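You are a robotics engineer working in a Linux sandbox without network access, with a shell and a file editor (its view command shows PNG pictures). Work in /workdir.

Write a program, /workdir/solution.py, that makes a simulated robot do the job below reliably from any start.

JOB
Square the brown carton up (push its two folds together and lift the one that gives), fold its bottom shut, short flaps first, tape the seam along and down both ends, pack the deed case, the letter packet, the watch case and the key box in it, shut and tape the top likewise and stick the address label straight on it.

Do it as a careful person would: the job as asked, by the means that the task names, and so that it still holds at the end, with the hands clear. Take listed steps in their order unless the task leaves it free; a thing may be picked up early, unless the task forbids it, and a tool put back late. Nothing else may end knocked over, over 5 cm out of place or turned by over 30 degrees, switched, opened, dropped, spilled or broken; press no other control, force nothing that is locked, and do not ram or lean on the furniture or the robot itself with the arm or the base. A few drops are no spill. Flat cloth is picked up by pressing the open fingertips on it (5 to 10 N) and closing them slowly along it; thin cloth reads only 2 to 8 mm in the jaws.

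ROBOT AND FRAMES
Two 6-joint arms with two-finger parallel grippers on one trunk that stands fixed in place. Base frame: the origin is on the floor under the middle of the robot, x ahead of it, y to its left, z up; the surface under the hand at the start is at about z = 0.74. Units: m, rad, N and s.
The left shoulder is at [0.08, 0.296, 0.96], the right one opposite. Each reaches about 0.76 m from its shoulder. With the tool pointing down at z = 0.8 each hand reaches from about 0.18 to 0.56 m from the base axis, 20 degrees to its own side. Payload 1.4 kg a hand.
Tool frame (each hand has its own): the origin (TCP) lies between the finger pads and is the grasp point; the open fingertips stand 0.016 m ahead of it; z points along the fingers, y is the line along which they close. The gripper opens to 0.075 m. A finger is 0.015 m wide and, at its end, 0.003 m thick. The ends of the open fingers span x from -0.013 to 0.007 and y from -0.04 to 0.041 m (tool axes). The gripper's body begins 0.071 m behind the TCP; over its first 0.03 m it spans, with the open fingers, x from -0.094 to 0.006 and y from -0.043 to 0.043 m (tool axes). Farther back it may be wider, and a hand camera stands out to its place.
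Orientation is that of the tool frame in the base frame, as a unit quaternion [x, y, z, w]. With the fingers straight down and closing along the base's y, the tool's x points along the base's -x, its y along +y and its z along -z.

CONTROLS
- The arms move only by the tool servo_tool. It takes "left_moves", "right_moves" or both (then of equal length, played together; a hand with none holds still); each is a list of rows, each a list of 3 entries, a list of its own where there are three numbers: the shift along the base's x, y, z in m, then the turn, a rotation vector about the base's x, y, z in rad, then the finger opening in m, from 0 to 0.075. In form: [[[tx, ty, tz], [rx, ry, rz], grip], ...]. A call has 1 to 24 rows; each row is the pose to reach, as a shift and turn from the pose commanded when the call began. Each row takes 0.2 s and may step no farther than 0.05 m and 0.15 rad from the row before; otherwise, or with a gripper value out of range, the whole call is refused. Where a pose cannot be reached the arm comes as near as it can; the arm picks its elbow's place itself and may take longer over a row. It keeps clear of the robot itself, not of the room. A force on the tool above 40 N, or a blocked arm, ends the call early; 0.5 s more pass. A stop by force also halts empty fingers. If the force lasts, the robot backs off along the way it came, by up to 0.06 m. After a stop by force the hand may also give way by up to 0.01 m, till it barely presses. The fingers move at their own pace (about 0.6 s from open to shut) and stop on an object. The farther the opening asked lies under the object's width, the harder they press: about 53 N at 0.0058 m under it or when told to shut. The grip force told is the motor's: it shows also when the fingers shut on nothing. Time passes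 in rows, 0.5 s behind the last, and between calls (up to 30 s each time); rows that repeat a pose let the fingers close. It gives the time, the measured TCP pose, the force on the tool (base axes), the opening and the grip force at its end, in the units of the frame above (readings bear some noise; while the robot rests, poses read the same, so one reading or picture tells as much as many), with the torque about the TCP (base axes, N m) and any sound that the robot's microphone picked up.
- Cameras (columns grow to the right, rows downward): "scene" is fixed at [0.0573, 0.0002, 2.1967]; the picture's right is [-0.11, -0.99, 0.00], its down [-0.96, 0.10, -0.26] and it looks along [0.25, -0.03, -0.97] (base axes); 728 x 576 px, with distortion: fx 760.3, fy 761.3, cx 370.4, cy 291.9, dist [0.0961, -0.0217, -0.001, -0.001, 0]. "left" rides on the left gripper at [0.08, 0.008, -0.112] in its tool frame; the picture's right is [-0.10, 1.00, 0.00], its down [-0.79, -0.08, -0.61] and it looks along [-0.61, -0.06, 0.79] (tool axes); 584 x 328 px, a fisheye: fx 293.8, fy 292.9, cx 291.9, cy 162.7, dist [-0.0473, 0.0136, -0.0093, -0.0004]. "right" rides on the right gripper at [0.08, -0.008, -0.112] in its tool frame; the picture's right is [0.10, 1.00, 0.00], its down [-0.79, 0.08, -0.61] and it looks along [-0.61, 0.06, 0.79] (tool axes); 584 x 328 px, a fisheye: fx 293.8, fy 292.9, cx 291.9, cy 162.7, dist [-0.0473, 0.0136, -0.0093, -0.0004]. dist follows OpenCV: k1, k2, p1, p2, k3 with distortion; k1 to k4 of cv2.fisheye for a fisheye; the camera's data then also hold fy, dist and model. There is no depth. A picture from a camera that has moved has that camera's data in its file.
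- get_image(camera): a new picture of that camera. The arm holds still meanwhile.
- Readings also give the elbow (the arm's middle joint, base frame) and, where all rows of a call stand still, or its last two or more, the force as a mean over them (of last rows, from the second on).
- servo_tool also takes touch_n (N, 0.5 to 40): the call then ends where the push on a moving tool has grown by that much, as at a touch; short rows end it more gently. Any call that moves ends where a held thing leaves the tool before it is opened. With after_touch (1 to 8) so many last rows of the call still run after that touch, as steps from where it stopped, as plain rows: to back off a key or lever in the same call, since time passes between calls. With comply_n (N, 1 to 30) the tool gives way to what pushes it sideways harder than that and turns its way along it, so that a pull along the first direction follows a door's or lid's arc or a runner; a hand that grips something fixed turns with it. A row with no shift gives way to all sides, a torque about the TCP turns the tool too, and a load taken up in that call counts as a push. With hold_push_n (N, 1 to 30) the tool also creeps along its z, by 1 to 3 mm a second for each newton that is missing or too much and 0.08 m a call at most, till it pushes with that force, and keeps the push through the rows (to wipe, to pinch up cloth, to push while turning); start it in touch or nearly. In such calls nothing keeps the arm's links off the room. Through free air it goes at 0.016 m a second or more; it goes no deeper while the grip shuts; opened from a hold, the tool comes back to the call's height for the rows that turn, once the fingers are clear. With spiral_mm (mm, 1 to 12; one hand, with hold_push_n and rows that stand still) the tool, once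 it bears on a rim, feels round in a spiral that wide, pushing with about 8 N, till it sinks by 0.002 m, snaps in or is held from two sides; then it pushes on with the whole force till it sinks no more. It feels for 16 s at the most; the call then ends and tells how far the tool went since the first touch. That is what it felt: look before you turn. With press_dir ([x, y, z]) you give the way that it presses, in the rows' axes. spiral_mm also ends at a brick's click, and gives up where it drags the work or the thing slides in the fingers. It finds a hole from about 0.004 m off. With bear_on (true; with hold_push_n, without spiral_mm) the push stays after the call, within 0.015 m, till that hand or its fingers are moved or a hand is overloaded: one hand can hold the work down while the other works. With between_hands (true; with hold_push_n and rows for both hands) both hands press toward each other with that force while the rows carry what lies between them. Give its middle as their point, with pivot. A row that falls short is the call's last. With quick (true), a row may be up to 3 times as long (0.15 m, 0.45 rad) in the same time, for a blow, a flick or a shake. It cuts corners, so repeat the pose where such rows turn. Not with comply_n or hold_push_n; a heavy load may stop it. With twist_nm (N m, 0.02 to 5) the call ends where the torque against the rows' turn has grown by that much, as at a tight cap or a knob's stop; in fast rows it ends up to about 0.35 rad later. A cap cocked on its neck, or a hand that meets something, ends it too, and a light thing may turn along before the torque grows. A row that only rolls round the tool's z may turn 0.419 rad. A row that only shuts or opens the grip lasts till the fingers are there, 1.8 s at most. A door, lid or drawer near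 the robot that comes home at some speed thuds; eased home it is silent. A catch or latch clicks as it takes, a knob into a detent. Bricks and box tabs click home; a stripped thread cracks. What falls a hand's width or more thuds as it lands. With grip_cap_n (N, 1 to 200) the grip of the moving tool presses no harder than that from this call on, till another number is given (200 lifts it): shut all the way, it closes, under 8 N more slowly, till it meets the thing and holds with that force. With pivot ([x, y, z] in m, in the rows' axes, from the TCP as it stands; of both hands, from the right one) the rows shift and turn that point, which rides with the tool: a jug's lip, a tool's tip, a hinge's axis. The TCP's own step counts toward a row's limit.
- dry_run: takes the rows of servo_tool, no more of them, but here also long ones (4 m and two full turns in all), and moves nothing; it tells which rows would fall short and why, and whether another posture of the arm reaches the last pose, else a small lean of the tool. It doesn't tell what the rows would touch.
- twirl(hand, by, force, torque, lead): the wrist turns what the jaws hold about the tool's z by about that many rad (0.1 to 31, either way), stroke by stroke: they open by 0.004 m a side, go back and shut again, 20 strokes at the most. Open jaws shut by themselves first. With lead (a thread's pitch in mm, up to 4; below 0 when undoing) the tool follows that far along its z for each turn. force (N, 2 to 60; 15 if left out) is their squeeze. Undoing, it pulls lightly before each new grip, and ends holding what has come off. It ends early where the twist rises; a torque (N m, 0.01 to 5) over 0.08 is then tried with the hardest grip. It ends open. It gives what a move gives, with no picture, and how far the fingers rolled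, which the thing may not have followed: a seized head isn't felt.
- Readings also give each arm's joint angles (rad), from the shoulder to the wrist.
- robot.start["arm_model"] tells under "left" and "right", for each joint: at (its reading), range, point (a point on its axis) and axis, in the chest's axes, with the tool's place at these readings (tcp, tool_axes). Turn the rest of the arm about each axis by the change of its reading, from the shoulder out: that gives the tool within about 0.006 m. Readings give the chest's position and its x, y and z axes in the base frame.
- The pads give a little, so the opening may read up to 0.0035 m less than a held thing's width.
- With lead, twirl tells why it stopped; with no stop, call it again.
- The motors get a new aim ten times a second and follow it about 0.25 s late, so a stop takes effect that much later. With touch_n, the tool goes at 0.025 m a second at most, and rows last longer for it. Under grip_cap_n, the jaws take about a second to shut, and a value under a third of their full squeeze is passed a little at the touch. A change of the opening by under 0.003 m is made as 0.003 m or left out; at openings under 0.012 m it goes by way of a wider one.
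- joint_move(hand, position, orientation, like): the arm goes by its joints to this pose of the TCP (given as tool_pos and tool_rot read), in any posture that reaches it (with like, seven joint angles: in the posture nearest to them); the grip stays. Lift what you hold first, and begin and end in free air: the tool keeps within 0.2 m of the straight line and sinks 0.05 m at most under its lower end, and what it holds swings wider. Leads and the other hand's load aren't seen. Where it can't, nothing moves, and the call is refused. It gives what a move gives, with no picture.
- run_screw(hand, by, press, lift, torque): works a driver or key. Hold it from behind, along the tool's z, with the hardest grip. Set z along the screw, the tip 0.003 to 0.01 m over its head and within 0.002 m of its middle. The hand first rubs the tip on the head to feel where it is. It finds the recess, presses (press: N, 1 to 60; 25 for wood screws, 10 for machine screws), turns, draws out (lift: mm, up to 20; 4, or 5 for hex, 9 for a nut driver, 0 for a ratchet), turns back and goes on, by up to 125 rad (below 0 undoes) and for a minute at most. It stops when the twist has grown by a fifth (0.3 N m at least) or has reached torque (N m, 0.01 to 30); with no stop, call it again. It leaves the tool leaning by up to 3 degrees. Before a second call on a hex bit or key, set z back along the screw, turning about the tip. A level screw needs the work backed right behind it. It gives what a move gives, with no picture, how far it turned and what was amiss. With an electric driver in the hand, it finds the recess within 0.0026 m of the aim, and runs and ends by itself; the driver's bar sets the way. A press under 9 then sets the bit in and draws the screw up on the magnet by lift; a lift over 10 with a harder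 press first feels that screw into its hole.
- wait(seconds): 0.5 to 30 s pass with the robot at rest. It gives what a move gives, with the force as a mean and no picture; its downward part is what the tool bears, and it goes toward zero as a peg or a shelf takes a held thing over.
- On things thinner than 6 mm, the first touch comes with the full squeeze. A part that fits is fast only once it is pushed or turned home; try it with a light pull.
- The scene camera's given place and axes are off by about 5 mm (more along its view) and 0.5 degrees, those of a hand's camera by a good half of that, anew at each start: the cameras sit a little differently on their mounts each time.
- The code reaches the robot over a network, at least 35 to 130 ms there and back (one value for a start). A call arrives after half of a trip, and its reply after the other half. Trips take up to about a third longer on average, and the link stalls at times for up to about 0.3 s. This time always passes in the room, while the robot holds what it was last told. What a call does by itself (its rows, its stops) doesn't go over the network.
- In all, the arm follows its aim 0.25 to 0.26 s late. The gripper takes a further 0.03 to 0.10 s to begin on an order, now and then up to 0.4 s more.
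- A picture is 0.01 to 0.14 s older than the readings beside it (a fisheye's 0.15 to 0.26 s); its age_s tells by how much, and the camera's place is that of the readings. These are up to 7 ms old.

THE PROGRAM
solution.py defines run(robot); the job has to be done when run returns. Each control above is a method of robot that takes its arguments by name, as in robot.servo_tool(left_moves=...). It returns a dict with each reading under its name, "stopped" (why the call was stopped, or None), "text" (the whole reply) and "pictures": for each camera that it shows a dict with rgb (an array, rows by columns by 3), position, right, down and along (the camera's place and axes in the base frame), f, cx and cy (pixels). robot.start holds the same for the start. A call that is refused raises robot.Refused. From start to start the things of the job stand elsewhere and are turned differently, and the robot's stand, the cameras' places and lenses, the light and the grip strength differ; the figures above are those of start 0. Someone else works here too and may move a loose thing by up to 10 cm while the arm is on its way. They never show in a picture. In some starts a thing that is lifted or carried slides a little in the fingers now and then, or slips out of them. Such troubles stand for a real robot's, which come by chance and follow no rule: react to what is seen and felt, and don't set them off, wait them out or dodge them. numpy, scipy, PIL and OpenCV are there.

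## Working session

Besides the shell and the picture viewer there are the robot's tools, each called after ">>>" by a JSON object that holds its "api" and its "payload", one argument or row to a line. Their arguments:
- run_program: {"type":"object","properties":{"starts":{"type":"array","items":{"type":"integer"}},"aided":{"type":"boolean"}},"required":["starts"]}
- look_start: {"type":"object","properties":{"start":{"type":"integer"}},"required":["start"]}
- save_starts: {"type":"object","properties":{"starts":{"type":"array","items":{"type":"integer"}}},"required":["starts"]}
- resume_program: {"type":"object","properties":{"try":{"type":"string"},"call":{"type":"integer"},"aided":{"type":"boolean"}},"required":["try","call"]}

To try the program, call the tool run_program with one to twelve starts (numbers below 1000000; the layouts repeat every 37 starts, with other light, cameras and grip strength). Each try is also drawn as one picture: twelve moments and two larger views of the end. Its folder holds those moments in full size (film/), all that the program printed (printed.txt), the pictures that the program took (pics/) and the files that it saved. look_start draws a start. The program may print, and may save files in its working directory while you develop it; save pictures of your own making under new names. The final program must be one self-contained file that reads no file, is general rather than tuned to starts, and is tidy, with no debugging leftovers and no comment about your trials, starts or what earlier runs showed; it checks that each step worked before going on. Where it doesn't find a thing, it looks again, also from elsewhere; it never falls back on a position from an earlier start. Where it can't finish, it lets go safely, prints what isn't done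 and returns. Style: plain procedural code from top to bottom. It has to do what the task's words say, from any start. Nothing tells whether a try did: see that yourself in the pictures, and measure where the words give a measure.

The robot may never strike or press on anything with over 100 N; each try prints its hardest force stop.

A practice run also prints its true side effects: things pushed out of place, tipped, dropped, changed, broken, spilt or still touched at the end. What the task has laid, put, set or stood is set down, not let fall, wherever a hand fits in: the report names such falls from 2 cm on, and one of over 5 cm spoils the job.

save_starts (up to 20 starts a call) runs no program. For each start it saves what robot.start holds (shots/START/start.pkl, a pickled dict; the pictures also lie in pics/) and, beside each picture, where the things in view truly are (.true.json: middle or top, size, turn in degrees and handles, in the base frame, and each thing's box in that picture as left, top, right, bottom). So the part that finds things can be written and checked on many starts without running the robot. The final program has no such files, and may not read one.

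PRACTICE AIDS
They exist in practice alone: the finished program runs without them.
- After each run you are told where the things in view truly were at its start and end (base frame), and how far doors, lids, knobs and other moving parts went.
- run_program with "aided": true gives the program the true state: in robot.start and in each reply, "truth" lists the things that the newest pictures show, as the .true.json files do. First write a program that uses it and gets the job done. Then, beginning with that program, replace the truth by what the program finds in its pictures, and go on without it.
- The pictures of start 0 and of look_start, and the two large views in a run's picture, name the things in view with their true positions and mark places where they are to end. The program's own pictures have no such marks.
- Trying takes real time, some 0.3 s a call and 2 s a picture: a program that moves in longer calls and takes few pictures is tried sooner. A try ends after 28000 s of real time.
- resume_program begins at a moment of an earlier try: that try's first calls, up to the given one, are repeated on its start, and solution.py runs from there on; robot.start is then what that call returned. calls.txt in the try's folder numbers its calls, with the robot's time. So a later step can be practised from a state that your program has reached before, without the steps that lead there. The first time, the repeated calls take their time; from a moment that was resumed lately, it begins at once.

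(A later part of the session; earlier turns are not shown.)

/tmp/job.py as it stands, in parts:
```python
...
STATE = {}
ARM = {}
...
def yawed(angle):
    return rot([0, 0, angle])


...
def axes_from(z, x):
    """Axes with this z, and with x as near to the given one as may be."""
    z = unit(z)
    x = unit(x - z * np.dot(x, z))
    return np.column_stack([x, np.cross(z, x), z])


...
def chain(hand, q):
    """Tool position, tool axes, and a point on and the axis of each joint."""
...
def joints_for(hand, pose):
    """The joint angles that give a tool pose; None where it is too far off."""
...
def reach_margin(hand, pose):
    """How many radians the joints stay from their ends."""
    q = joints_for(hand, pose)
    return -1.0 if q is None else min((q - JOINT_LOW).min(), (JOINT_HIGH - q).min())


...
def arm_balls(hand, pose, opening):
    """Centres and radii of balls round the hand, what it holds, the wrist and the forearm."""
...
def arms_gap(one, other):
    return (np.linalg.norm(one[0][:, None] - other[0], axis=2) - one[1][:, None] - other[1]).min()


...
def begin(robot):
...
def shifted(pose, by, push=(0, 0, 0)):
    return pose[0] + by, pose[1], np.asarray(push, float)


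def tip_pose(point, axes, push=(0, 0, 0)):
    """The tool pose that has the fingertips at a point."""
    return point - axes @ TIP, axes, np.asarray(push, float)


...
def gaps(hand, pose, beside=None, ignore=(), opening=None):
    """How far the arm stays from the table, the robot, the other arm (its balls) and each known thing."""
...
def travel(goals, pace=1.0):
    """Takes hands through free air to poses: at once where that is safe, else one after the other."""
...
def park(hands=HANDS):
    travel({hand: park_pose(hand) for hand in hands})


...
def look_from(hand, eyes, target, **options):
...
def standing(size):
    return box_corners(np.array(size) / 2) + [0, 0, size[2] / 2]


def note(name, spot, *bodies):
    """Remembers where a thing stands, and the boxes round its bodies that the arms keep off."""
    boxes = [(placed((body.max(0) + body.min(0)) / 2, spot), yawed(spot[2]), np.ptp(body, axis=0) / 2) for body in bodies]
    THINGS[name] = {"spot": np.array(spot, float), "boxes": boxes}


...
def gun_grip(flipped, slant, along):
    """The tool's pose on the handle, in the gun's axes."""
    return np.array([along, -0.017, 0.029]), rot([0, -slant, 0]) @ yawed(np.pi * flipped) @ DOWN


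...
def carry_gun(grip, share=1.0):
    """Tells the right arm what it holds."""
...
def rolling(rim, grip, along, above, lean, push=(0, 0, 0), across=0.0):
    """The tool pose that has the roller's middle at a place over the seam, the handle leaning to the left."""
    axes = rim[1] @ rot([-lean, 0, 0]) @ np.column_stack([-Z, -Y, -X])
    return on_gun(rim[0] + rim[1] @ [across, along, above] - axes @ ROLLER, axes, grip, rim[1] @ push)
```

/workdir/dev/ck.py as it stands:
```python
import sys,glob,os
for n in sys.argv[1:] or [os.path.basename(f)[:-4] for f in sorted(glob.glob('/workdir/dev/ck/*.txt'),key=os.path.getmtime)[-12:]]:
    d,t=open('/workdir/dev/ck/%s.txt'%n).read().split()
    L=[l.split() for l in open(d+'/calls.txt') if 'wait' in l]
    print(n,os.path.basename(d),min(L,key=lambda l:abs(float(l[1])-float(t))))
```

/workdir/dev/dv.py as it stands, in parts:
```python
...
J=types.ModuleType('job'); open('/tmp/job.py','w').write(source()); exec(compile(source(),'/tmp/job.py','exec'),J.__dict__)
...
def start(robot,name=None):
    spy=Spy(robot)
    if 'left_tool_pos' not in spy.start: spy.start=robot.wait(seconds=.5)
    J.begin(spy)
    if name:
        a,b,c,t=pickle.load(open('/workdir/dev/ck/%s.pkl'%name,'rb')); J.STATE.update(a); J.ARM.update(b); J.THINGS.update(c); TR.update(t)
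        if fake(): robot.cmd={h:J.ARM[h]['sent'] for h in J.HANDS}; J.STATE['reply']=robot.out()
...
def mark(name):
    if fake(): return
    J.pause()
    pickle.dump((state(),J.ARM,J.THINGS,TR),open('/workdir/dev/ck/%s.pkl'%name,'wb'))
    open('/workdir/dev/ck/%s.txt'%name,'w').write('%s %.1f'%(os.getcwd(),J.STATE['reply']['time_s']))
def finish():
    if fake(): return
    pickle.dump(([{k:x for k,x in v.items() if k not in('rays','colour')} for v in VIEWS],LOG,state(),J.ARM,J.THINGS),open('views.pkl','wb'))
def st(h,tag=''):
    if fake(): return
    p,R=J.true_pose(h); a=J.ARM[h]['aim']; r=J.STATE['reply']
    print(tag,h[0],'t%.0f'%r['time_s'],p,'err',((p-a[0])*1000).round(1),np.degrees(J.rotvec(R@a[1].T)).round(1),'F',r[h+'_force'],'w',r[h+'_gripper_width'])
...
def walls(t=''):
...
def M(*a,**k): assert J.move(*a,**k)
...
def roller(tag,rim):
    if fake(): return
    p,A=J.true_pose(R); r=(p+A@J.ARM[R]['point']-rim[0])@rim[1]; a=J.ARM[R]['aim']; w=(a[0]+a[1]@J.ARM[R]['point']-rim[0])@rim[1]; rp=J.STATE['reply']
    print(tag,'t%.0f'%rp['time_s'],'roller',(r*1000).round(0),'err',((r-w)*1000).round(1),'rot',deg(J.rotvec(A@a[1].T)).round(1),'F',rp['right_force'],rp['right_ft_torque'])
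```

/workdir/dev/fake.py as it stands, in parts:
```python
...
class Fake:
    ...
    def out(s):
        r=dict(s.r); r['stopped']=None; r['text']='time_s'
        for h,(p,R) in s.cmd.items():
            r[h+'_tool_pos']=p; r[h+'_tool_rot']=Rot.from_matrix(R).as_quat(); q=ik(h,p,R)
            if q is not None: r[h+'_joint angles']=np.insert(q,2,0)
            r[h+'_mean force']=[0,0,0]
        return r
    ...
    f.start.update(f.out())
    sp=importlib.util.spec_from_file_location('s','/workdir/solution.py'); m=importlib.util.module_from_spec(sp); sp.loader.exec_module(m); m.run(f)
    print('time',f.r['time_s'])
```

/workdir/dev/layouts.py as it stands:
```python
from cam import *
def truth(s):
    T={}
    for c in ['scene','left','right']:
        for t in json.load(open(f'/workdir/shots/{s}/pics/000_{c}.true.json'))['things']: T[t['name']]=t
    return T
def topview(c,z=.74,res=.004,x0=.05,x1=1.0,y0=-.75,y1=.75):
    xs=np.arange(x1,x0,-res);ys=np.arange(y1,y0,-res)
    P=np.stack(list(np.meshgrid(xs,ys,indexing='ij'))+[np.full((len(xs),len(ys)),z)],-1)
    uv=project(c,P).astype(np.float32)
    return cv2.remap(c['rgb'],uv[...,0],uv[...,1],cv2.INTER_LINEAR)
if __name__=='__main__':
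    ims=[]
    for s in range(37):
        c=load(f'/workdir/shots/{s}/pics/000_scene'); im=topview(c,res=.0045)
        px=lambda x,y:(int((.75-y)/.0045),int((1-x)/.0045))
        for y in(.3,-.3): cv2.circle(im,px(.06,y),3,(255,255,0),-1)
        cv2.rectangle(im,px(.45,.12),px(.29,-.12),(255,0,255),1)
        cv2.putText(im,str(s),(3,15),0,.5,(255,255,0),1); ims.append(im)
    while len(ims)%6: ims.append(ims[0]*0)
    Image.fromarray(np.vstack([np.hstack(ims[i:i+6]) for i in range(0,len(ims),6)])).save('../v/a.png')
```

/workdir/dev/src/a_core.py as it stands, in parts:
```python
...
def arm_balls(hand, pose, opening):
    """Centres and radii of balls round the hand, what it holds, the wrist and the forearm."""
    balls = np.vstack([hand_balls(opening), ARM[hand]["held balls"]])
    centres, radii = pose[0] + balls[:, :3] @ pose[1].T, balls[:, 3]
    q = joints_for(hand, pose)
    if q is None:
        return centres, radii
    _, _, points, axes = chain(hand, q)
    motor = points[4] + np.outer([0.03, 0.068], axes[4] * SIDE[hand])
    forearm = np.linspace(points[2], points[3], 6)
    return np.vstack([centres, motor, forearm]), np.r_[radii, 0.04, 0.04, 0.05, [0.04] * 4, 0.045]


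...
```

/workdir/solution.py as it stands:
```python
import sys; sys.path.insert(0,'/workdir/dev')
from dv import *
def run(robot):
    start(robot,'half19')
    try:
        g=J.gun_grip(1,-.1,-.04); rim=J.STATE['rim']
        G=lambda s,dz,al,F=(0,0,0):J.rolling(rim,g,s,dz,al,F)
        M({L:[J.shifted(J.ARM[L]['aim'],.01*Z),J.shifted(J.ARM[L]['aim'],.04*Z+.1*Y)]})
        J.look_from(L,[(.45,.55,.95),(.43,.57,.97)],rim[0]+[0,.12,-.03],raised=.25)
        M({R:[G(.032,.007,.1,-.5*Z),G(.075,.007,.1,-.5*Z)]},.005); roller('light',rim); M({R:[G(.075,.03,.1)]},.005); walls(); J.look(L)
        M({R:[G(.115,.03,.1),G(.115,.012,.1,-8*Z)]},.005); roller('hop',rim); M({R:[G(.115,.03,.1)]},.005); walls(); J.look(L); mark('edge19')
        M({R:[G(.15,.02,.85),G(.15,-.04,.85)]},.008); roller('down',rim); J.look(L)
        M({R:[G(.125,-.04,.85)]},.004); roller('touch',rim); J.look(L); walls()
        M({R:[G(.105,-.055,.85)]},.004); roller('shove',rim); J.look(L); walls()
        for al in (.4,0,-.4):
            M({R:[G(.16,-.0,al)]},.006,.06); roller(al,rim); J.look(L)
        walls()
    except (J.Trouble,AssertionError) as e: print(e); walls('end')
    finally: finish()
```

View /workdir/v/a.png

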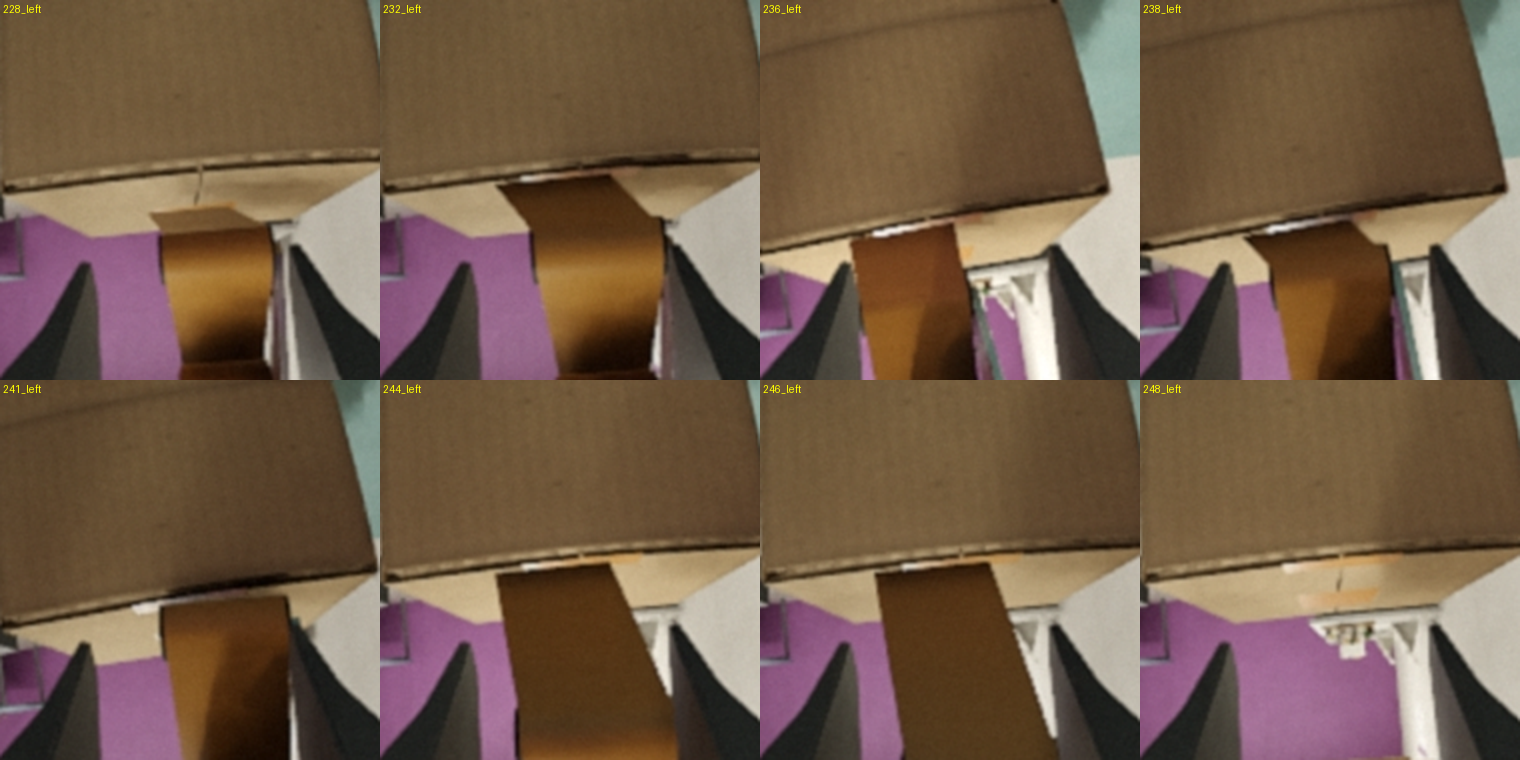

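```bash
cd /workdir; cat > /tmp/s.py <<'E'
import sys; sys.path.insert(0,'/workdir/dev')
from dv import *
import fake as F
J.begin(F.Fake(19))
import itertools
for beta,cx,cy,yaw in ((-.1,.415,-.035,0),(0,.44,-.05,6)):
  g=J.gun_grip(1,beta,-.04); J.carry_gun(g)
  for zt,al in ((.9245,1.2),(.9245,1.5),(.847,1.),(.847,1.2)):
    rim=(np.array([cx,cy,zt]),J.yawed(rad(yaw)))
    GP=[J.rolling(rim,g,*a) for a in ((.12,.012,al),(.14,.0,al),(.135,-.05,al))]
    GB=[J.arm_balls(R,p,.022) for p in GP]; box=(rim[0]-.051*Z,rim[1],np.array([.083,.123,.051]))
    print(beta,cx,cy,yaw,zt,al,np.round([J.reach_margin(R,p) for p in GP],1),np.round([J.gaps(R,p)[:2].min() for p in GP],3))
    for x,y in ((0,.05),(.06,.09),(.06,.03)):
     res=[]
     for az,tilt,roll in itertools.product(np.arange(1,3.2,.28),(.1,.3,.5,.7),np.arange(4)*np.pi/2):
        o=np.array([np.cos(az),np.sin(az),0]); A=rim[1]@J.axes_from(-Z*np.cos(tilt)-o*np.sin(tilt),o)@J.yawed(roll)
        p=J.tip_pose(rim[0]+rim[1]@[x,y,0],A); m=J.reach_margin(L,p)
        if m<.1: continue
        B=J.arm_balls(L,p,0)
        res.append((round(min(J.arms_gap(B,b) for b in GB),3),round(deg(az)),tilt,round(deg(roll)),round(m,2)))
     print('   ',x,y,[tuple(map(float,r)) for r in sorted(res)[::-1][:3]])
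E
python /tmp/s.py
```

```text
-0.1 0.415 -0.035 0 0.9245 1.2 [ 0.2 -1.  -1. ] [0.087 0.12  0.08 ]
    0 0.05 [(0.033, 121.0, 0.1, 90.0, 0.22), (0.028, 170.0, 0.5, 0.0, 0.76), (0.027, 170.0, 0.7, 0.0, 1.06)]
    0.06 0.09 [(0.004, 170.0, 0.5, 0.0, 0.75), (0.003, 154.0, 0.1, 90.0, 0.15), (0.003, 138.0, 0.3, 90.0, 0.35)]
    0.06 0.03 [(0.034, 170.0, 0.7, 0.0, 1.0), (0.025, 154.0, 0.7, 0.0, 1.09), (0.021, 138.0, 0.3, 90.0, 0.46)]
-0.1 0.415 -0.035 0 0.9245 1.5 [-1. -1. -1.] [0.082 0.073 0.046]
    0 0.05 [(0.043, 138.0, 0.1, 90.0, 0.28), (0.04, 121.0, 0.1, 90.0, 0.22), (0.035, 154.0, 0.3, 0.0, 0.49)]
    0.06 0.09 [(0.026, 170.0, 0.3, 0.0, 0.38), (0.022, 154.0, 0.1, 90.0, 0.15), (0.022, 105.0, 0.3, 270.0, 0.27)]
    0.06 0.03 [(0.058, 170.0, 0.3, 0.0, 0.12), (0.051, 170.0, 0.5, 0.0, 0.63), (0.05, 154.0, 0.3, 0.0, 0.21)]
-0.1 0.415 -0.035 0 0.847 1.0 [0.4 0.4 0.4] [0.062 0.052 0.016]
    0 0.05 [(0.025, 170.0, 0.3, 0.0, 0.73), (0.024, 170.0, 0.7, 0.0, 1.1), (0.024, 170.0, 0.5, 0.0, 1.04)]
    0.06 0.09 [(0.006, 154.0, 0.1, 90.0, 0.46), (0.003, 170.0, 0.3, 0.0, 0.68), (0.003, 138.0, 0.1, 90.0, 0.36)]
    0.06 0.03 [(0.03, 170.0, 0.7, 0.0, 1.2), (0.028, 138.0, 0.3, 90.0, 0.46), (0.028, 121.0, 0.3, 90.0, 0.15)]
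-0.1 0.415 -0.035 0 0.847 1.2 [ 0.3 -1.  -1. ] [0.036 0.061 0.041]
    0 0.05 [(0.035, 138.0, 0.1, 0.0, 0.41), (0.035, 121.0, 0.1, 90.0, 0.22), (0.034, 154.0, 0.1, 0.0, 0.41)]
    0.06 0.09 [(0.023, 73.0, 0.1, 0.0, 0.27), (0.02, 170.0, 0.1, 0.0, 0.27), (0.02, 57.0, 0.1, 0.0, 0.26)]
    0.06 0.03 [(0.053, 121.0, 0.1, 90.0, 0.17), (0.052, 138.0, 0.1, 90.0, 0.35), (0.045, 170.0, 0.5, 0.0, 0.91)]
0 0.44 -0.05 6 0.9245 1.2 [0.4 0.2 0.4] [0.114 0.088 0.057]
    0 0.05 [(0.027, 170.0, 0.7, 0.0, 0.97), (0.026, 154.0, 0.5, 0.0, 0.76), (0.024, 170.0, 0.5, 0.0, 0.66)]
    0.06 0.09 [(0.001, 138.0, 0.3, 90.0, 0.47), (-0.001, 154.0, 0.5, 0.0, 0.75), (-0.002, 154.0, 0.3, 90.0, 0.49)]
    0.06 0.03 [(0.016, 138.0, 0.5, 90.0, 0.55), (0.014, 170.0, 0.7, 0.0, 0.89), (0.014, 154.0, 0.7, 0.0, 1.02)]
0 0.44 -0.05 6 0.9245 1.5 [ 0.2 -1.  -1. ] [0.055 0.068 0.039]
    0 0.05 [(0.043, 138.0, 0.1, 90.0, 0.17), (0.04, 121.0, 0.1, 90.0, 0.22), (0.035, 154.0, 0.3, 0.0, 0.4)]
    0.06 0.09 [(0.026, 170.0, 0.3, 0.0, 0.28), (0.02, 154.0, 0.3, 0.0, 0.33), (0.016, 154.0, 0.1, 270.0, 0.11)]
    0.06 0.03 [(0.05, 170.0, 0.5, 0.0, 0.5), (0.048, 138.0, 0.3, 90.0, 0.39), (0.041, 121.0, 0.3, 90.0, 0.26)]
0 0.44 -0.05 6 0.847 1.0 [0.4 0.4 0.4] [0.078 0.066 0.025]
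    0 0.05 [(0.024, 170.0, 0.7, 0.0, 1.1), (0.024, 170.0, 0.5, 0.0, 0.94), (0.019, 154.0, 0.7, 0.0, 1.17)]
    0.06 0.09 [(-0.005, 154.0, 0.3, 90.0, 0.76), (-0.01, 121.0, 0.1, 90.0, 0.17), (-0.011, 170.0, 0.5, 0.0, 0.95)]
    0.06 0.03 [(0.02, 170.0, 0.7, 0.0, 1.13), (0.02, 154.0, 0.7, 0.0, 1.23), (0.012, 121.0, 0.5, 90.0, 0.26)]
0 0.44 -0.05 6 0.847 1.2 [0.4 0.3 0.3] [0.044 0.034 0.003]
    0 0.05 [(0.035, 121.0, 0.1, 90.0, 0.33), (0.03, 154.0, 0.3, 0.0, 0.69), (0.03, 138.0, 0.1, 0.0, 0.28)]
    0.06 0.09 [(0.018, 154.0, 0.1, 90.0, 0.36), (0.016, 170.0, 0.3, 0.0, 0.6), (0.014, 57.0, 0.1, 0.0, 0.16)]
    0.06 0.03 [(0.042, 170.0, 0.5, 0.0, 0.8), (0.042, 138.0, 0.3, 90.0, 0.55), (0.036, 154.0, 0.5, 0.0, 0.89)]
```

```bash
cd /workdir; cat > solution.py <<'E'
import sys; sys.path.insert(0,'/workdir/dev')
from dv import *
def run(robot):
    start(robot,'half19')
    try:
        g=J.gun_grip(1,-.1,-.04); rim=J.STATE['rim']; J.note('carton',[*rim[0][:2],0],J.standing([.17,.25,.185]))
        G=lambda s,dz,al,F=(0,0,0):J.rolling(rim,g,s,dz,al,F)
        M({L:[J.shifted(J.ARM[L]['aim'],.01*Z),J.shifted(J.ARM[L]['aim'],.06*Z+.1*Y)]}); J.park([L])
        M({R:[G(.03,.012,.1,-8*Z),G(.125,.012,.2,-8*Z),G(.125,.018,.2)]},.006); roller('edge',rim); walls()
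        M({R:[G(.125,.02,1.0),G(.145,.015,1.0),G(.145,-.005,1.0)]},.01,.1); roller('over',rim)
        H=lambda up,F=0:J.tip_pose(rim[0]+rim[1]@[0,.02,up],rim[1]@J.yawed(-.2)@J.axes_from(-Z*np.cos(.6)+X*np.sin(.6),-X),F*(-Z+.3*Y))
        J.travel({L:H(.03)}); M({L:[H(0),H(0,15)]},.008); st(L); mark('edge19')
        M({R:[G(.135,-.005,1.0),G(.135,-.005,1.0,-3*Y),G(.135,-.005,1.0,-6*Y)]},.005); roller('press',rim)
        M({R:[G(.135,-.05,1.0,-6*Y)]},.005); roller('down',rim); walls(); mark('down19')
        for al in (.8,.6,.45):
            M({R:[G(.135,-.05,al,-6*Y)]},.006,.05); roller(al,rim)
        walls()
    except (J.Trouble,AssertionError) as e: print(e); walls('end')
    finally: finish()
E
python dev/fake.py 19
```

```text
   WARN {('r', 'ik'): (-1.0, 17, 21)}
a place is out of the right arm's reach
time 11.8
```

```bash
cd /workdir; sed -i 's/,1\.0)/,.9)/g; s/,1\.0,/,.9,/g; s/(.8,.6,.45)/(.75,.6,.45)/; s/\[0,.02,up\]/[0,-.01,up]/' solution.py; python dev/fake.py 19
```

```text
   WARN {('r', 'arm'): (-0.004, 4, 5)}
   WARN {('r', 'arm'): (-0.028, 4, 5)}
time 33.0
```

```bash
cd /workdir; sed -i 's/(.75,.6,.45)/(.75,.62)/' solution.py; python - <<'E'
s=open('/workdir/solution.py').read()
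s=s.replace("""        walls()
    except""","""        M({R:[G(.135,-.05,.9),G(.16,-.05,.9)]},.008); M({L:[H(.04)]}); J.park([L]); M({R:[G(.16,.03,.5),G(.1,.08,.1),G(-.15,.08,0)]},.02)
        J.look_from(L,[(.4,.3,1.),(.36,.3,1.02)],rim[0]+[0,.1,-.02],raised=.25); walls(); mark('taped19')
    except""")
open('/workdir/solution.py','w').write(s)
E
python dev/fake.py 19
```

```text
   WARN {('r', 'arm'): (-0.001, 4, 5)}
time 52.5
```

>>> {"api": "resume_program", "payload": {
  "try": "062_start19",
  "call": 182,
  "aided": true
}}

```text
start 19: the program ran to its end; ended at 322 s after 25 calls; force stops 0; side effects: cp gun is still touched; picture: runs/064_start19/film.png
truly, at the start (base frame, m): brown carton middle [0.45, 0.122, 0.742], turned -94.0 degrees; deed case middle [0.489, -0.445, 0.758], turned 113.0 degrees; brown carton inside top [0.405, 0.125, 0.823], turned -94.0 degrees; letter packet middle [0.308, 0.481, 0.752], turned 110.0 degrees; watch case middle [0.425, 0.538, 0.756], turned -101.0 degrees; key box middle [0.429, 0.348, 0.753], turned 77.0 degrees; address label middle [0.54, 0.38, 0.815], turned -90.0 degrees; brown carton back bottom flap middle [0.348, -0.031, 0.751], turned to 0.0 degrees (shut 90.0, open 0.0); brown carton front bottom flap middle [0.359, 0.128, 0.742], turned to 0.0 degrees (shut 90.0, open 0.0); brown carton back wall middle [0.439, -0.037, 0.751], turned to 178.0 degrees (shut 90.0, open 0.0); brown carton left bottom flap middle [0.365, 0.168, 0.748], turned to 0.0 degrees (shut 90.0, open 0.0); brown carton left wall middle [0.453, 0.162, 0.748], turned to 2.0 degrees (shut 90.0, open 0.0); label feeder middle [0.566, 0.38, 0.777], turned -90.0 degrees; brown carton back top flap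 middle [0.53, -0.043, 0.751], turned to 0.0 degrees (shut 90.0, open 0.0); brown carton left top flap middle [0.54, 0.157, 0.748], turned to 0.0 degrees (shut 90.0, open 0.0); brown carton front top flap middle [0.541, 0.116, 0.742], turned to 0.0 degrees (shut 90.0, open 0.0)
truly, at the end (base frame, m): brown carton middle [0.336, -0.033, 0.871], turned -92.0 degrees; deed case middle [0.489, -0.445, 0.758], turned 113.0 degrees; brown carton inside top [0.418, -0.036, 0.916], turned -92.0 degrees; letter packet middle [0.308, 0.481, 0.752], turned 110.0 degrees; watch case middle [0.425, 0.538, 0.756], turned -101.0 degrees; key box middle [0.429, 0.348, 0.753], turned 77.0 degrees; address label middle [0.54, 0.38, 0.815], turned -90.0 degrees; red tape gun middle [0.419, 0.239, 0.997], turned -82.0 degrees; brown carton left bottom flap middle [0.421, 0.046, 0.918], turned to 90.0 degrees (shut 90.0, open 0.0); brown carton back bottom flap middle [0.459, -0.036, 0.922], turned to 90.3 degrees (shut 90.0, open 0.0); brown carton left wall middle [0.422, 0.087, 0.871], turned to 90.3 degrees (shut 90.0, open 0.0); brown carton front bottom flap middle [0.377, -0.034, 0.922], turned to 90.3 degrees (shut 90.0, open 0.0); brown carton back wall middle [0.5, -0.037, 0.871], turned to 89.7 degrees (shut 90.0, open 0.0); brown carton right bottom flap middle [0.415, -0.116, 0.918], turned to 90.0 degrees (shut 90.0, open 0.0); brown carton left top flap middle [0.422, 0.087, 0.784], turned to 0.0 degrees (shut 90.0, open 0.0); label feeder middle [0.566, 0.38, 0.777], turned -90.0 degrees
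truly, parts that move: brown carton back bottom flap turns from 90 (shut) to 0 (open) degrees: 0 at the start, 0 to 90.3 on the way, 90.3 at the end; brown carton front bottom flap turns from 90 (shut) to 0 (open) degrees: 0 at the start, 0 to 90.3 on the way, 90.3 at the end; brown carton back wall turns from 90 (shut) to 0 (open) degrees: 178 at the start, 89.7 to 178 on the way, 89.7 at the end; brown carton left bottom flap turns from 90 (shut) to 0 (open) degrees: 0 at the start, 0 to 90 on the way, 90 at the end; brown carton left wall turns from 90 (shut) to 0 (open) degrees: 2 at the start, 2 to 90.4 on the way, 90.3 at the end; brown carton back top flap turns from 90 (shut) to 0 (open) degrees: 0 at the start, 0 to 2.1 on the way, 1.5 at the end; brown carton left top flap turns from 90 (shut) to 0 (open) degrees: 0 at the start, 0 to 0 on the way, 0 at the end; brown carton front top flap turns from 90 (shut) to 0 (open) degrees: 0 at the start, 0 to 4.8 on the way, 1.5 at the end
   NOTE t289 heard: rip, rip, rip
edge t289 roller [  1. 126.  20.] err [1.1 1.3 1.8] rot [ 0.2 -0.3 -0.2] F [-0.9, -0.4, -4.6] [0.16, -0.01, 0.05]
 t289 [0.0, -0.7, -0.9] [-0.9, -0.4, -4.6] a [90.3] l[0.422, 0.087, 0.871] r[0.415, -0.157, 0.871] lb 90 rb 90 fb 90 bb 90
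over t294 roller [  1. 146.  -3.] err [1.1 1.1 2.5] rot [ 0.1 -0.1  0.1] F [-0.2, 0.7, -3.2] [0.21, 0.01, -0.01]
   NOTE t301 left hand out of reach, approached as far as the arm can: row 12 (row 12: the arm would meet the other arm; short by 0.028 m and 0.035 rad)
   NOTE t303 left hand out of reach, approached as far as the arm can: row 6 (row 6: the arm would meet the other arm; short by 0.028 m and 0.122 rad)
 l t303 [0.4   0.003 0.985] err [-4.2 44.8 48.5] [1.7 0.8 0.9] F [1.3, -0.5, 0.1] w 0.0501
   NOTE t305 right hand out of reach, approached as far as the arm can: row 2 (row 2: the arm would meet the other arm; short by 0.004 m and 0.0 rad)
press t305 roller [  1. 139.  -6.] err [ 0.7  3.5 -1.1] rot [-0.3 -0.  -0.1] F [-0.2, -0.5, -4.8] [0.25, 0.01, 0.0]
down t307 roller [ -0. 139. -47.] err [-0.4  4.2  3. ] rot [ 0.  -0.1 -0.1] F [-0.1, 0.4, -3.4] [0.22, 0.02, 0.03]
 t307 [1.1, -1.3, 0.7] [-0.1, 0.4, -3.4] a [90.3] l[0.422, 0.087, 0.871] r[0.415, -0.157, 0.871] lb 90 rb 90 fb 90 bb 90 ft 2
0.75 t310 roller [ -1. 136. -50.] err [-0.7  0.5  0.4] rot [-1.5 -0.4 -0.4] F [-0.2, 3.1, -5.1] [0.22, 0.01, 0.02]
   WARN {('r', 'arm'): (-0.001, 4, 5)}
0.62 t312 roller [  1. 131. -51.] err [ 1.4 -3.9 -1.1] rot [-2.2 -0.7 -0.6] F [0.0, 0.8, -3.7] [0.19, -0.02, -0.02]
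   NOTE t314 heard: snap
   NOTE t317 left hand out of reach, approached as far as the arm can: row 4 (row 4: the arm would meet the other arm; short by 0.003 m and 0.0 rad)
   NOTE t318 right hand out of reach, approached as far as the arm can: row 1 (row 1: the arm would meet the other arm; short by 0.019 m and 0.052 rad)
   NOTE t319 right hand out of reach, approached as far as the arm can: row 1 (row 1: the arm would meet the other arm; short by 0.02 m and 0.0 rad)
   NOTE t320 left hand out of reach, approached as far as the arm can: row 1 (row 1: the arm would meet the other arm; short by 0.021 m and 0.14 rad)
 t321 [-0.8, 1.2, -0.5] [0.7, -1.1, -3.6] a [90.3] l[0.422, 0.087, 0.871] b[0.5, -0.037, 0.871] lb 90 rb 90 fb 90 bb 90
```

```bash
cd /workdir; python dev/sheet.py last scene,left 2 1.2 200,80,640,420; python dev/ck.py | tail -3
```

```text
/workdir/runs/064_start19 4 (1400, 816)
edge19 064_start19 ['191', '303.8', 's', 'wait']
down19 064_start19 ['195', '308.4', 's', 'wait']
taped19 064_start19 ['207', '321.9', 's', 'wait']
```

View /workdir/v/a.png

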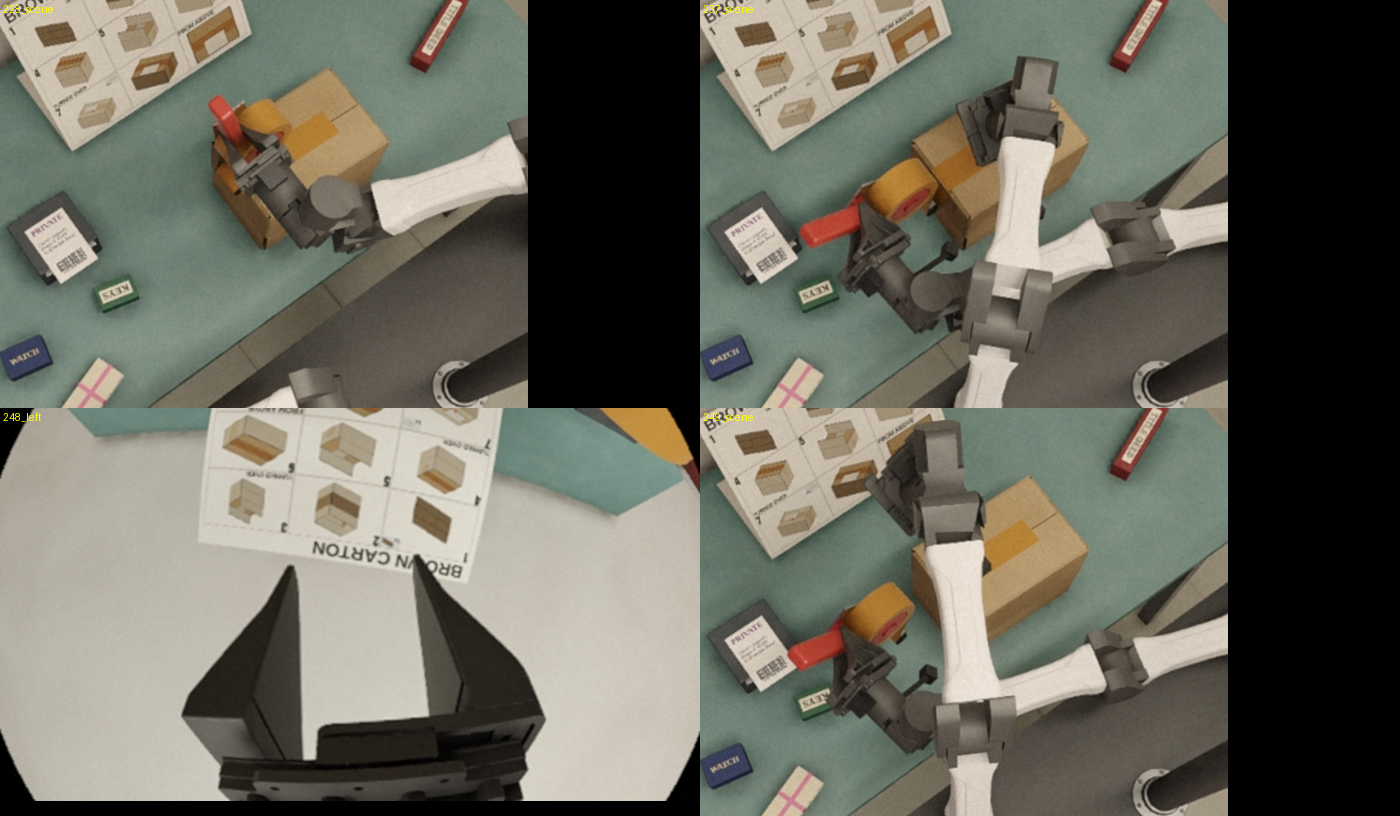

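```bash
cd /workdir; cat > /tmp/s.py <<'E'
import sys; sys.path.insert(0,'/workdir/dev')
from dv import *
import fake as F
J.begin(F.Fake(19))
import itertools
h=sys.argv[1]
def score(g,cx,cy,yaw):
    m=9; PS=[]
    for zt in (.9245,.847):
      rim=(np.array([cx,cy,zt]),J.yawed(rad(yaw)))
      for a in ((.145,-.045,.75),(-.145,-.045,0),(-.135,.02,0),(.135,.02,.75),(0,.012,.3)):
        p=J.rolling(rim,g,*a); q=J.joints_for(h,p)
        if q is None: return -1
        m=min(m,(q-J.JOINT_LOW).min(),(J.JOINT_HIGH-q).min(),q[2]-.45); PS.append(p)
        if m<.1: return m
    for p in PS:
        G=J.gaps(h,p,opening=.022); m=min(m,G[1]*10+.1,G[0]*10+.1)
        if m<.1: return m
    return m
for flip,beta in ((0,0),(0,.4),(1,-.15),(1,.15),(1,.5)):
    g=J.gun_grip(flip,beta,-.04 if flip else -.048); out=[]
    for yaw in range(-120,121,15):
        ok=[(round(s,2),cx,cy) for cx in np.arange(.36,.61,.04) for cy in np.arange(-.2,.21,.05) for s in [score(g,cx,cy,yaw)] if s>.1]
        if ok: out.append('%d:n%d(%.2f %.2f %.2f)'%(yaw,len(ok),*max(ok)))
    print(h,flip,beta,' '.join(out))
E
python /tmp/s.py right > /tmp/r.txt & python /tmp/s.py left; wait; cat /tmp/r.txt; python - <<'E'
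from PIL import Image
import glob
fs=sorted(glob.glob('/workdir/runs/060_start19/pics/*left.png'))
a=Image.open(sorted(glob.glob('/workdir/runs/057_start19/pics/*right.png'))[1]).crop((220,60,380,260)).resize((640,800),Image.LANCZOS)
b=Image.open(fs[6]).crop((170,90,370,250)).resize((800,640),Image.LANCZOS)
W=Image.new('RGB',(1440,800)); W.paste(a,(0,0)); W.paste(b,(640,0)); W.save('/workdir/v/a.png')
E
```

```text
left 0 0 
left 0 0.4 
left 1 -0.15 -60:n8(0.39 0.44 -0.20) -45:n23(0.59 0.48 -0.20) -30:n34(0.60 0.60 -0.05) -15:n17(0.37 0.60 0.10) 0:n6(0.24 0.60 0.20)
left 1 0.15 -60:n3(0.27 0.44 -0.00) -45:n20(0.68 0.48 -0.05) -30:n38(0.84 0.52 -0.00) -15:n32(0.82 0.60 0.15) 0:n25(0.72 0.60 0.20) 15:n9(0.49 0.56 0.20) 30:n1(0.13 0.52 0.20)
left 1 0.5 -45:n9(0.51 0.36 -0.05) -30:n20(0.58 0.44 -0.00) -15:n22(0.63 0.48 0.10) 0:n14(0.63 0.48 0.20) 15:n6(0.44 0.44 0.20)
right 0 0 
right 0 0.4 
right 1 -0.15 0:n5(0.24 0.60 -0.20) 15:n17(0.35 0.60 -0.05) 30:n28(0.52 0.60 0.05) 45:n26(0.52 0.56 0.10) 60:n10(0.30 0.48 0.20) 75:n1(0.15 0.44 0.15)
right 1 0.15 -15:n4(0.31 0.48 -0.20) 0:n17(0.60 0.56 -0.20) 15:n25(0.82 0.60 -0.20) 30:n28(0.85 0.56 -0.05) 45:n31(0.70 0.52 -0.00) 60:n15(0.48 0.48 0.05) 75:n2(0.20 0.44 0.05)
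right 1 0.5 15:n12(0.57 0.52 -0.20) 30:n20(0.61 0.48 -0.15) 45:n23(0.32 0.48 -0.05) 60:n13(0.28 0.40 0.05) 75:n3(0.20 0.36 -0.05)
```

View /workdir/v/a.png

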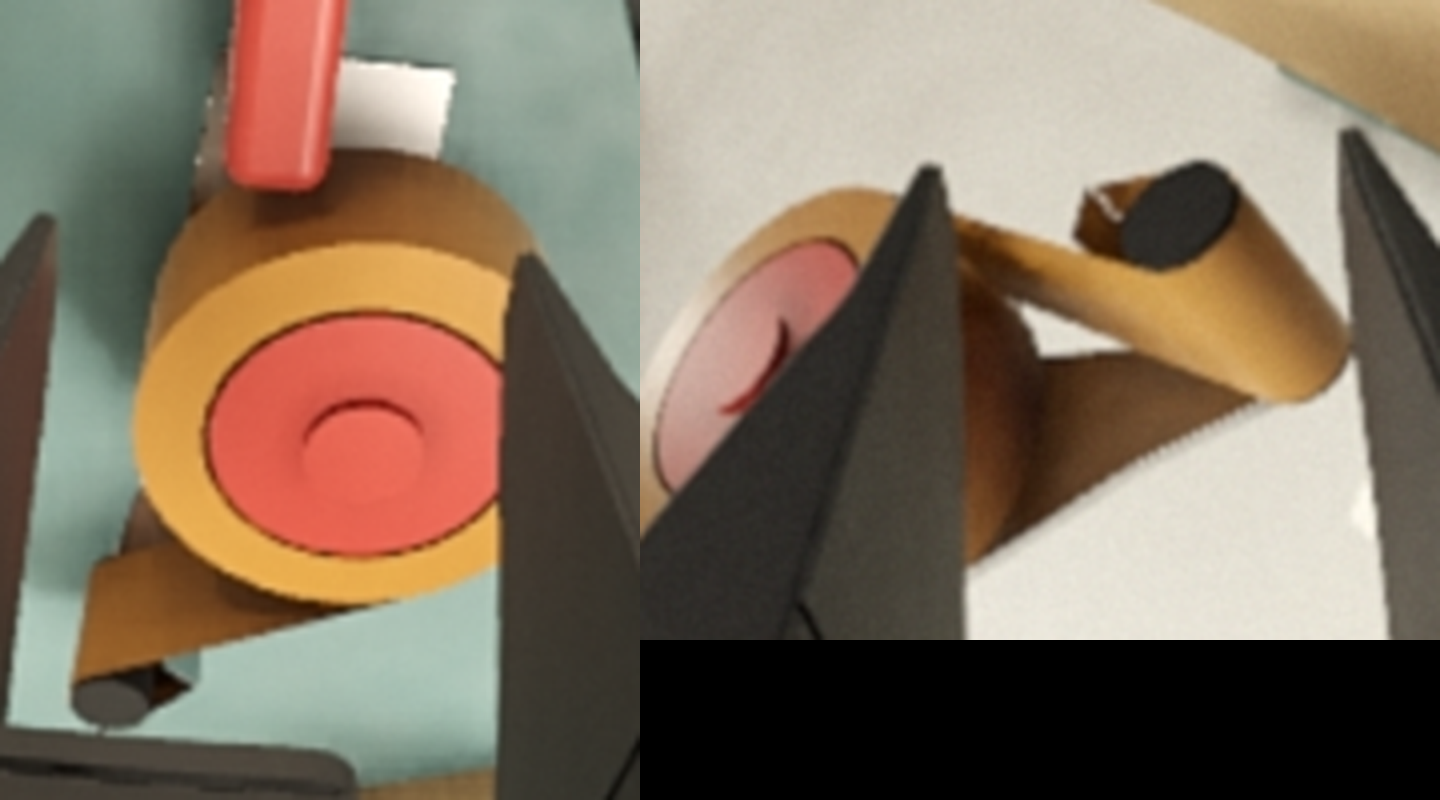

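```bash
cd /workdir; cat > /tmp/s.py <<'E'
import sys; sys.path.insert(0,'/workdir/dev')
from dv import *
import fake as F
start(F.Fake(19),'edge19')
rim=J.STATE['rim']; g=J.gun_grip(1,-.1,-.04)
pl=(np.array([.4,.003,.985]),J.ARM[L]['aim'][1]); pr=J.ARM[R]['aim']
def parts(h,p):
    c,r=J.arm_balls(h,p,.03); n=len(J.ARM[h]['held balls']); pts=J.chain(h,J.joints_for(h,p))[2]; print(h,pts[1:5])
    return {'fingers':(c[:18],r[:18]),'body':(c[18:21],r[18:21]),'cam':(c[21:23],r[21:23]),'motor':(c[23+n:25+n],r[23+n:25+n]),'fore':(np.linspace(pts[2],pts[3],20),np.full(20,.04)),'upper':(np.linspace(pts[1],pts[2],20),np.full(20,.045))}
A,B=parts(L,pl),parts(R,pr)
print(sorted((round(J.arms_gap(a,b),3),m,n) for m,a in A.items() for n,b in B.items())[:6])
E
python /tmp/s.py; grep -h "would meet" runs/*/printed.txt | head -20
```

```text
left [[0.074 0.286 0.96 ]
 [0.14  0.219 1.207]
 [0.318 0.04  1.211]
 [0.344 0.014 1.147]]
right [[ 0.066 -0.281  0.96 ]
 [ 0.145 -0.053  1.068]
 [ 0.226  0.185  1.063]
 [ 0.25   0.254  1.075]]
[(np.float64(0.02), 'cam', 'fore'), (np.float64(0.034), 'fore', 'motor'), (np.float64(0.036), 'upper', 'motor'), (np.float64(0.051), 'upper', 'fore'), (np.float64(0.062), 'upper', 'body'), (np.float64(0.065), 'fore', 'fore')]
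   NOTE ['right hand out of reach, approached as far as the arm can: row 11 (row 11: the arm would meet the other arm; short by 0.004 m and 0.175 rad)']
   NOTE ["left hand out of reach, approached as far as the arm can: row 11 (row 11: the arm would meet the robot's body; short by 0.009 m and 0.14 rad)"]
   NOTE ["left hand out of reach, approached as far as the arm can: row 1 (row 1: the arm would meet the robot's body; short by 0.032 m and 0.0 rad)", 'stops so far: 1, the hardest at 60 N']
   NOTE ["left hand out of reach, approached as far as the arm can: row 1 (row 1: the arm would meet the robot's body; short by 0.01 m and 0.0 rad)", 'stops so far: 1, the hardest at 60 N']
   NOTE ['right hand out of reach, approached as far as the arm can: row 4 (row 4: the arm would meet the other arm; short by 0.003 m and 0.052 rad)']
   NOTE t295 right hand out of reach, approached as far as the arm can: row 3 (row 3: the arm would meet the other arm; short by 0.007 m and 0.035 rad)
   NOTE t301 left hand out of reach, approached as far as the arm can: row 12 (row 12: the arm would meet the other arm; short by 0.028 m and 0.035 rad)
   NOTE t303 left hand out of reach, approached as far as the arm can: row 6 (row 6: the arm would meet the other arm; short by 0.028 m and 0.122 rad)
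   NOTE t305 right hand out of reach, approached as far as the arm can: row 2 (row 2: the arm would meet the other arm; short by 0.004 m and 0.0 rad)
   NOTE t317 left hand out of reach, approached as far as the arm can: row 4 (row 4: the arm would meet the other arm; short by 0.003 m and 0.0 rad)
   NOTE t318 right hand out of reach, approached as far as the arm can: row 1 (row 1: the arm would meet the other arm; short by 0.019 m and 0.052 rad)
   NOTE t319 right hand out of reach, approached as far as the arm can: row 1 (row 1: the arm would meet the other arm; short by 0.02 m and 0.0 rad)
   NOTE t320 left hand out of reach, approached as far as the arm can: row 1 (row 1: the arm would meet the other arm; short by 0.021 m and 0.14 rad)
```

```bash
cd /workdir; python - <<'E'
s=open('dev/src/a_core.py').read()
s=s.replace('''    forearm = np.linspace(points[2], points[3], 6)
    return np.vstack([centres, motor, forearm]), np.r_[radii, 0.04, 0.04, 0.05, [0.04] * 4, 0.045]''','''    links = [np.linspace(points[1], points[2], 5)[1:4], np.linspace(points[2], points[3], 6)]
    return np.vstack([centres, motor, *links]), np.r_[radii, 0.04, 0.04, [0.045] * 3, 0.05, [0.04] * 4, 0.045]''').replace("the wrist and the forearm","the wrist and the arm")
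open('dev/src/a_core.py','w').write(s)
E
cat > /tmp/s.py <<'E'
import sys; sys.path.insert(0,'/workdir/dev')
from dv import *
import fake as F
J.begin(F.Fake(19))
import itertools
zt=float(sys.argv[1])
HP=[]
for x,y,az,tilt,roll in itertools.product((.06,),(.09,.02),(0,.5,1,1.5),(.4,.7,1.0),np.arange(4)*np.pi/2):
    if tilt>.75 and abs(roll-np.pi)<.1 and y<.05 and az>.6: continue
    o=np.array([np.cos(az),np.sin(az),0]); HP.append((np.array([x,y,0]),J.axes_from(-Z*np.cos(tilt)-o*np.sin(tilt),o)@J.yawed(roll),(y,az,tilt,round(deg(roll)))))
def score(g,cx,cy,yaw,al):
    m=9; PS=[]; rim=(np.array([cx,cy,zt]),J.yawed(rad(yaw)))
    for a in ((.135,-.045,al),(.145,.02,al),(-.145,-.045,0),(-.135,.02,0),(0,.012,.3)):
        p=J.rolling(rim,g,*a); q=J.joints_for(R,p)
        if q is None: return None
        G=J.gaps(R,p,opening=.022)
        m=min(m,(q-J.JOINT_LOW).min(),(J.JOINT_HIGH-q).min(),q[2]-.45,G[1]*10+.1,G[0]*10+.1); PS.append(p)
        if m<.1: return None
    B=[J.arm_balls(R,p,.022) for p in PS[:2]]; B=(np.vstack([b[0] for b in B]),np.hstack([b[1] for b in B])); best=(-.099,)
    for at,A,tag in HP:
        p=J.tip_pose(rim[0]+rim[1]@at,rim[1]@A)
        if J.reach_margin(L,p)>.12: best=max(best,(J.arms_gap(J.arm_balls(L,p,0),B),tag))
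    return best
for al in (.3,.7):
  for beta in (.15,):
    g=J.gun_grip(1,beta,-.04); J.carry_gun(g)
    for yaw in (0,15,30,45,60):
        out=[]
        for cx in (.44,.48,.52):
            out.append(' '.join('  .' if s is None else '%3.0f'%(s[0]*1000) for cy in (-.2,-.15,-.1,-.05,0,.05) for s in [score(g,cx,cy,yaw,al)]))
        print(zt,'al',al,'b',beta,'yaw%3d'%yaw,' | '.join(out))
E
python /tmp/s.py .847 > /tmp/r.txt & python /tmp/s.py .9245; wait; cat /tmp/r.txt
```

```text
0.9245 al 0.3 b 0.15 yaw  0  13  13  13  13   .   . | -99 -16   2   2   .   . | -99 -99 -99   .   .   .
0.9245 al 0.3 b 0.15 yaw 15  29  29  29  29  13  12 |  13  13  13  13  13   . |  13  13  13  13  13   .
0.9245 al 0.3 b 0.15 yaw 30  35  35  35  35  35  35 |  35  35  35  35  35  35 |  13  13  35  35  29  29
0.9245 al 0.3 b 0.15 yaw 45  37  65  65  65  65  35 |  36  37  65  65  35  35 |  36  36  36  35  35  35
0.9245 al 0.3 b 0.15 yaw 60  57  57  57  57  65  65 |  57  57  57  57  65  65 |   .   .  40  57  65   .
0.9245 al 0.7 b 0.15 yaw  0 -29 -45 -44   .   .   . | -99 -45 -45   .   .   . | -99 -99   .   .   .   .
0.9245 al 0.7 b 0.15 yaw 15  15  -4 -16 -36   .   . | -29 -29 -34 -44   .   . | -29 -29 -29 -37   .   .
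0.9245 al 0.7 b 0.15 yaw 30  10   6   3  -3 -17 -37 |   8   3   2  -8 -22 -38 |   2  -9  11  -3 -19 -31
0.9245 al 0.7 b 0.15 yaw 45  45  71  45  33  12  -7 |  44  45  57  34   3  -1 |  44  44  44  10   3   1
0.9245 al 0.7 b 0.15 yaw 60  64  64  64  64  57  37 |  64  64  64  70  54  35 |   .   .  64  67  53   .
0.847 al 0.3 b 0.15 yaw  0  13  13  13   9  -8   . | -16 -16   2  13   2   . | -99 -99   2   2   .   .
0.847 al 0.3 b 0.15 yaw 15  29  29  35  35  28   4 |  13  13  29  13  13  11 |  13  13  13  13  13  12
0.847 al 0.3 b 0.15 yaw 30  35  35  35  35  35  29 |  35  35  35  35  35  32 |  13  35  35  35  35  35
0.847 al 0.3 b 0.15 yaw 45  40  65  65  65  55  37 |  37  65  65  65  63  36 |  36  36  36  36  35  35
0.847 al 0.3 b 0.15 yaw 60  57  57  57  57  65  65 |  57  57  57  57  65  65 |  40  57  57  57  65  65
0.847 al 0.7 b 0.15 yaw  0 -35 -45 -53   .   .   . | -44 -50 -49   .   .   . | -99 -99 -41   .   .   .
0.847 al 0.7 b 0.15 yaw 15   1 -15 -24 -37 -47   . | -29 -29 -16 -44 -48   . | -29 -29 -38 -45 -46   .
0.847 al 0.7 b 0.15 yaw 30  10  15   0  -4  -7 -16 |   9   3  -2 -11 -16 -19 |   5   3   8  -7 -19 -33
0.847 al 0.7 b 0.15 yaw 45  64  68  45  39  11   5 |  45  65  44  28  10   3 |  44  44  44  32   3  -4
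0.847 al 0.7 b 0.15 yaw 60   .   .  87  84  61  42 |   .  64  64  71  58  40 |   .  64  64  62  51  43
```

```bash
cd /workdir; cat > solution.py <<'E'
import sys; sys.path.insert(0,'/workdir/dev')
from dv import *
def run(robot):
    start(robot,'wall19')
    try:
        g=J.gun_grip(1,-.1,-.04); rim=J.STATE['rim']
        G=lambda s,dz,al,F=(0,0,0):J.rolling(rim,g,s,dz,al,F)
        M({R:[G(-.16,.03,-.3),G(-.115,.03,-.7)]},.015); M({R:[G(-.115,.012,-.7),G(-.115,.01,-.7,-6*Z),G(-.09,.01,-.7,-6*Z)]},.005); roller('on',rim)
        for al in (-.85,-1,-1.1,-1.2,-1.3,-1.45):
            M({R:[G(-.09,.01,al,-6*Z)]},.008,.05); roller(al,rim)
        M({R:[G(-.08,.01,al,-6*Z)]},.005); roller(al,rim); M({R:[G(-.08,.04,-1.2)]},.008); walls()
    except (J.Trouble,AssertionError) as e: print(e); walls('end')
    finally: finish()
E
python dev/fake.py 19
```

```text
   WARN {('r', 'ik'): (-0.054, 2, 3)}
   WARN {('r', 'ik'): (-0.25, 2, 3)}
   WARN {('r', 'ik'): (-0.514, 3, 4), ('r', 'plate'): (-0.014, 3, 4)}
   WARN {('r', 'plate'): (-0.014, 2, 3), ('r', 'ik'): (-0.523, 2, 3)}
   WARN {('r', 'plate'): (-0.006, 0, 10), ('r', 'ik'): (-0.457, 0, 10)}
time 17.200000000000003
```

```bash
cd /workdir; sed -i 's/(-.85,-1,-1.1,-1.2,-1.3,-1.45)/(-.85,-.95,-1.05,-1.16)/; s/.04,-1.2/.04,-1./' solution.py; python dev/fake.py 19
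```

```text
time 13.999999999999996
```

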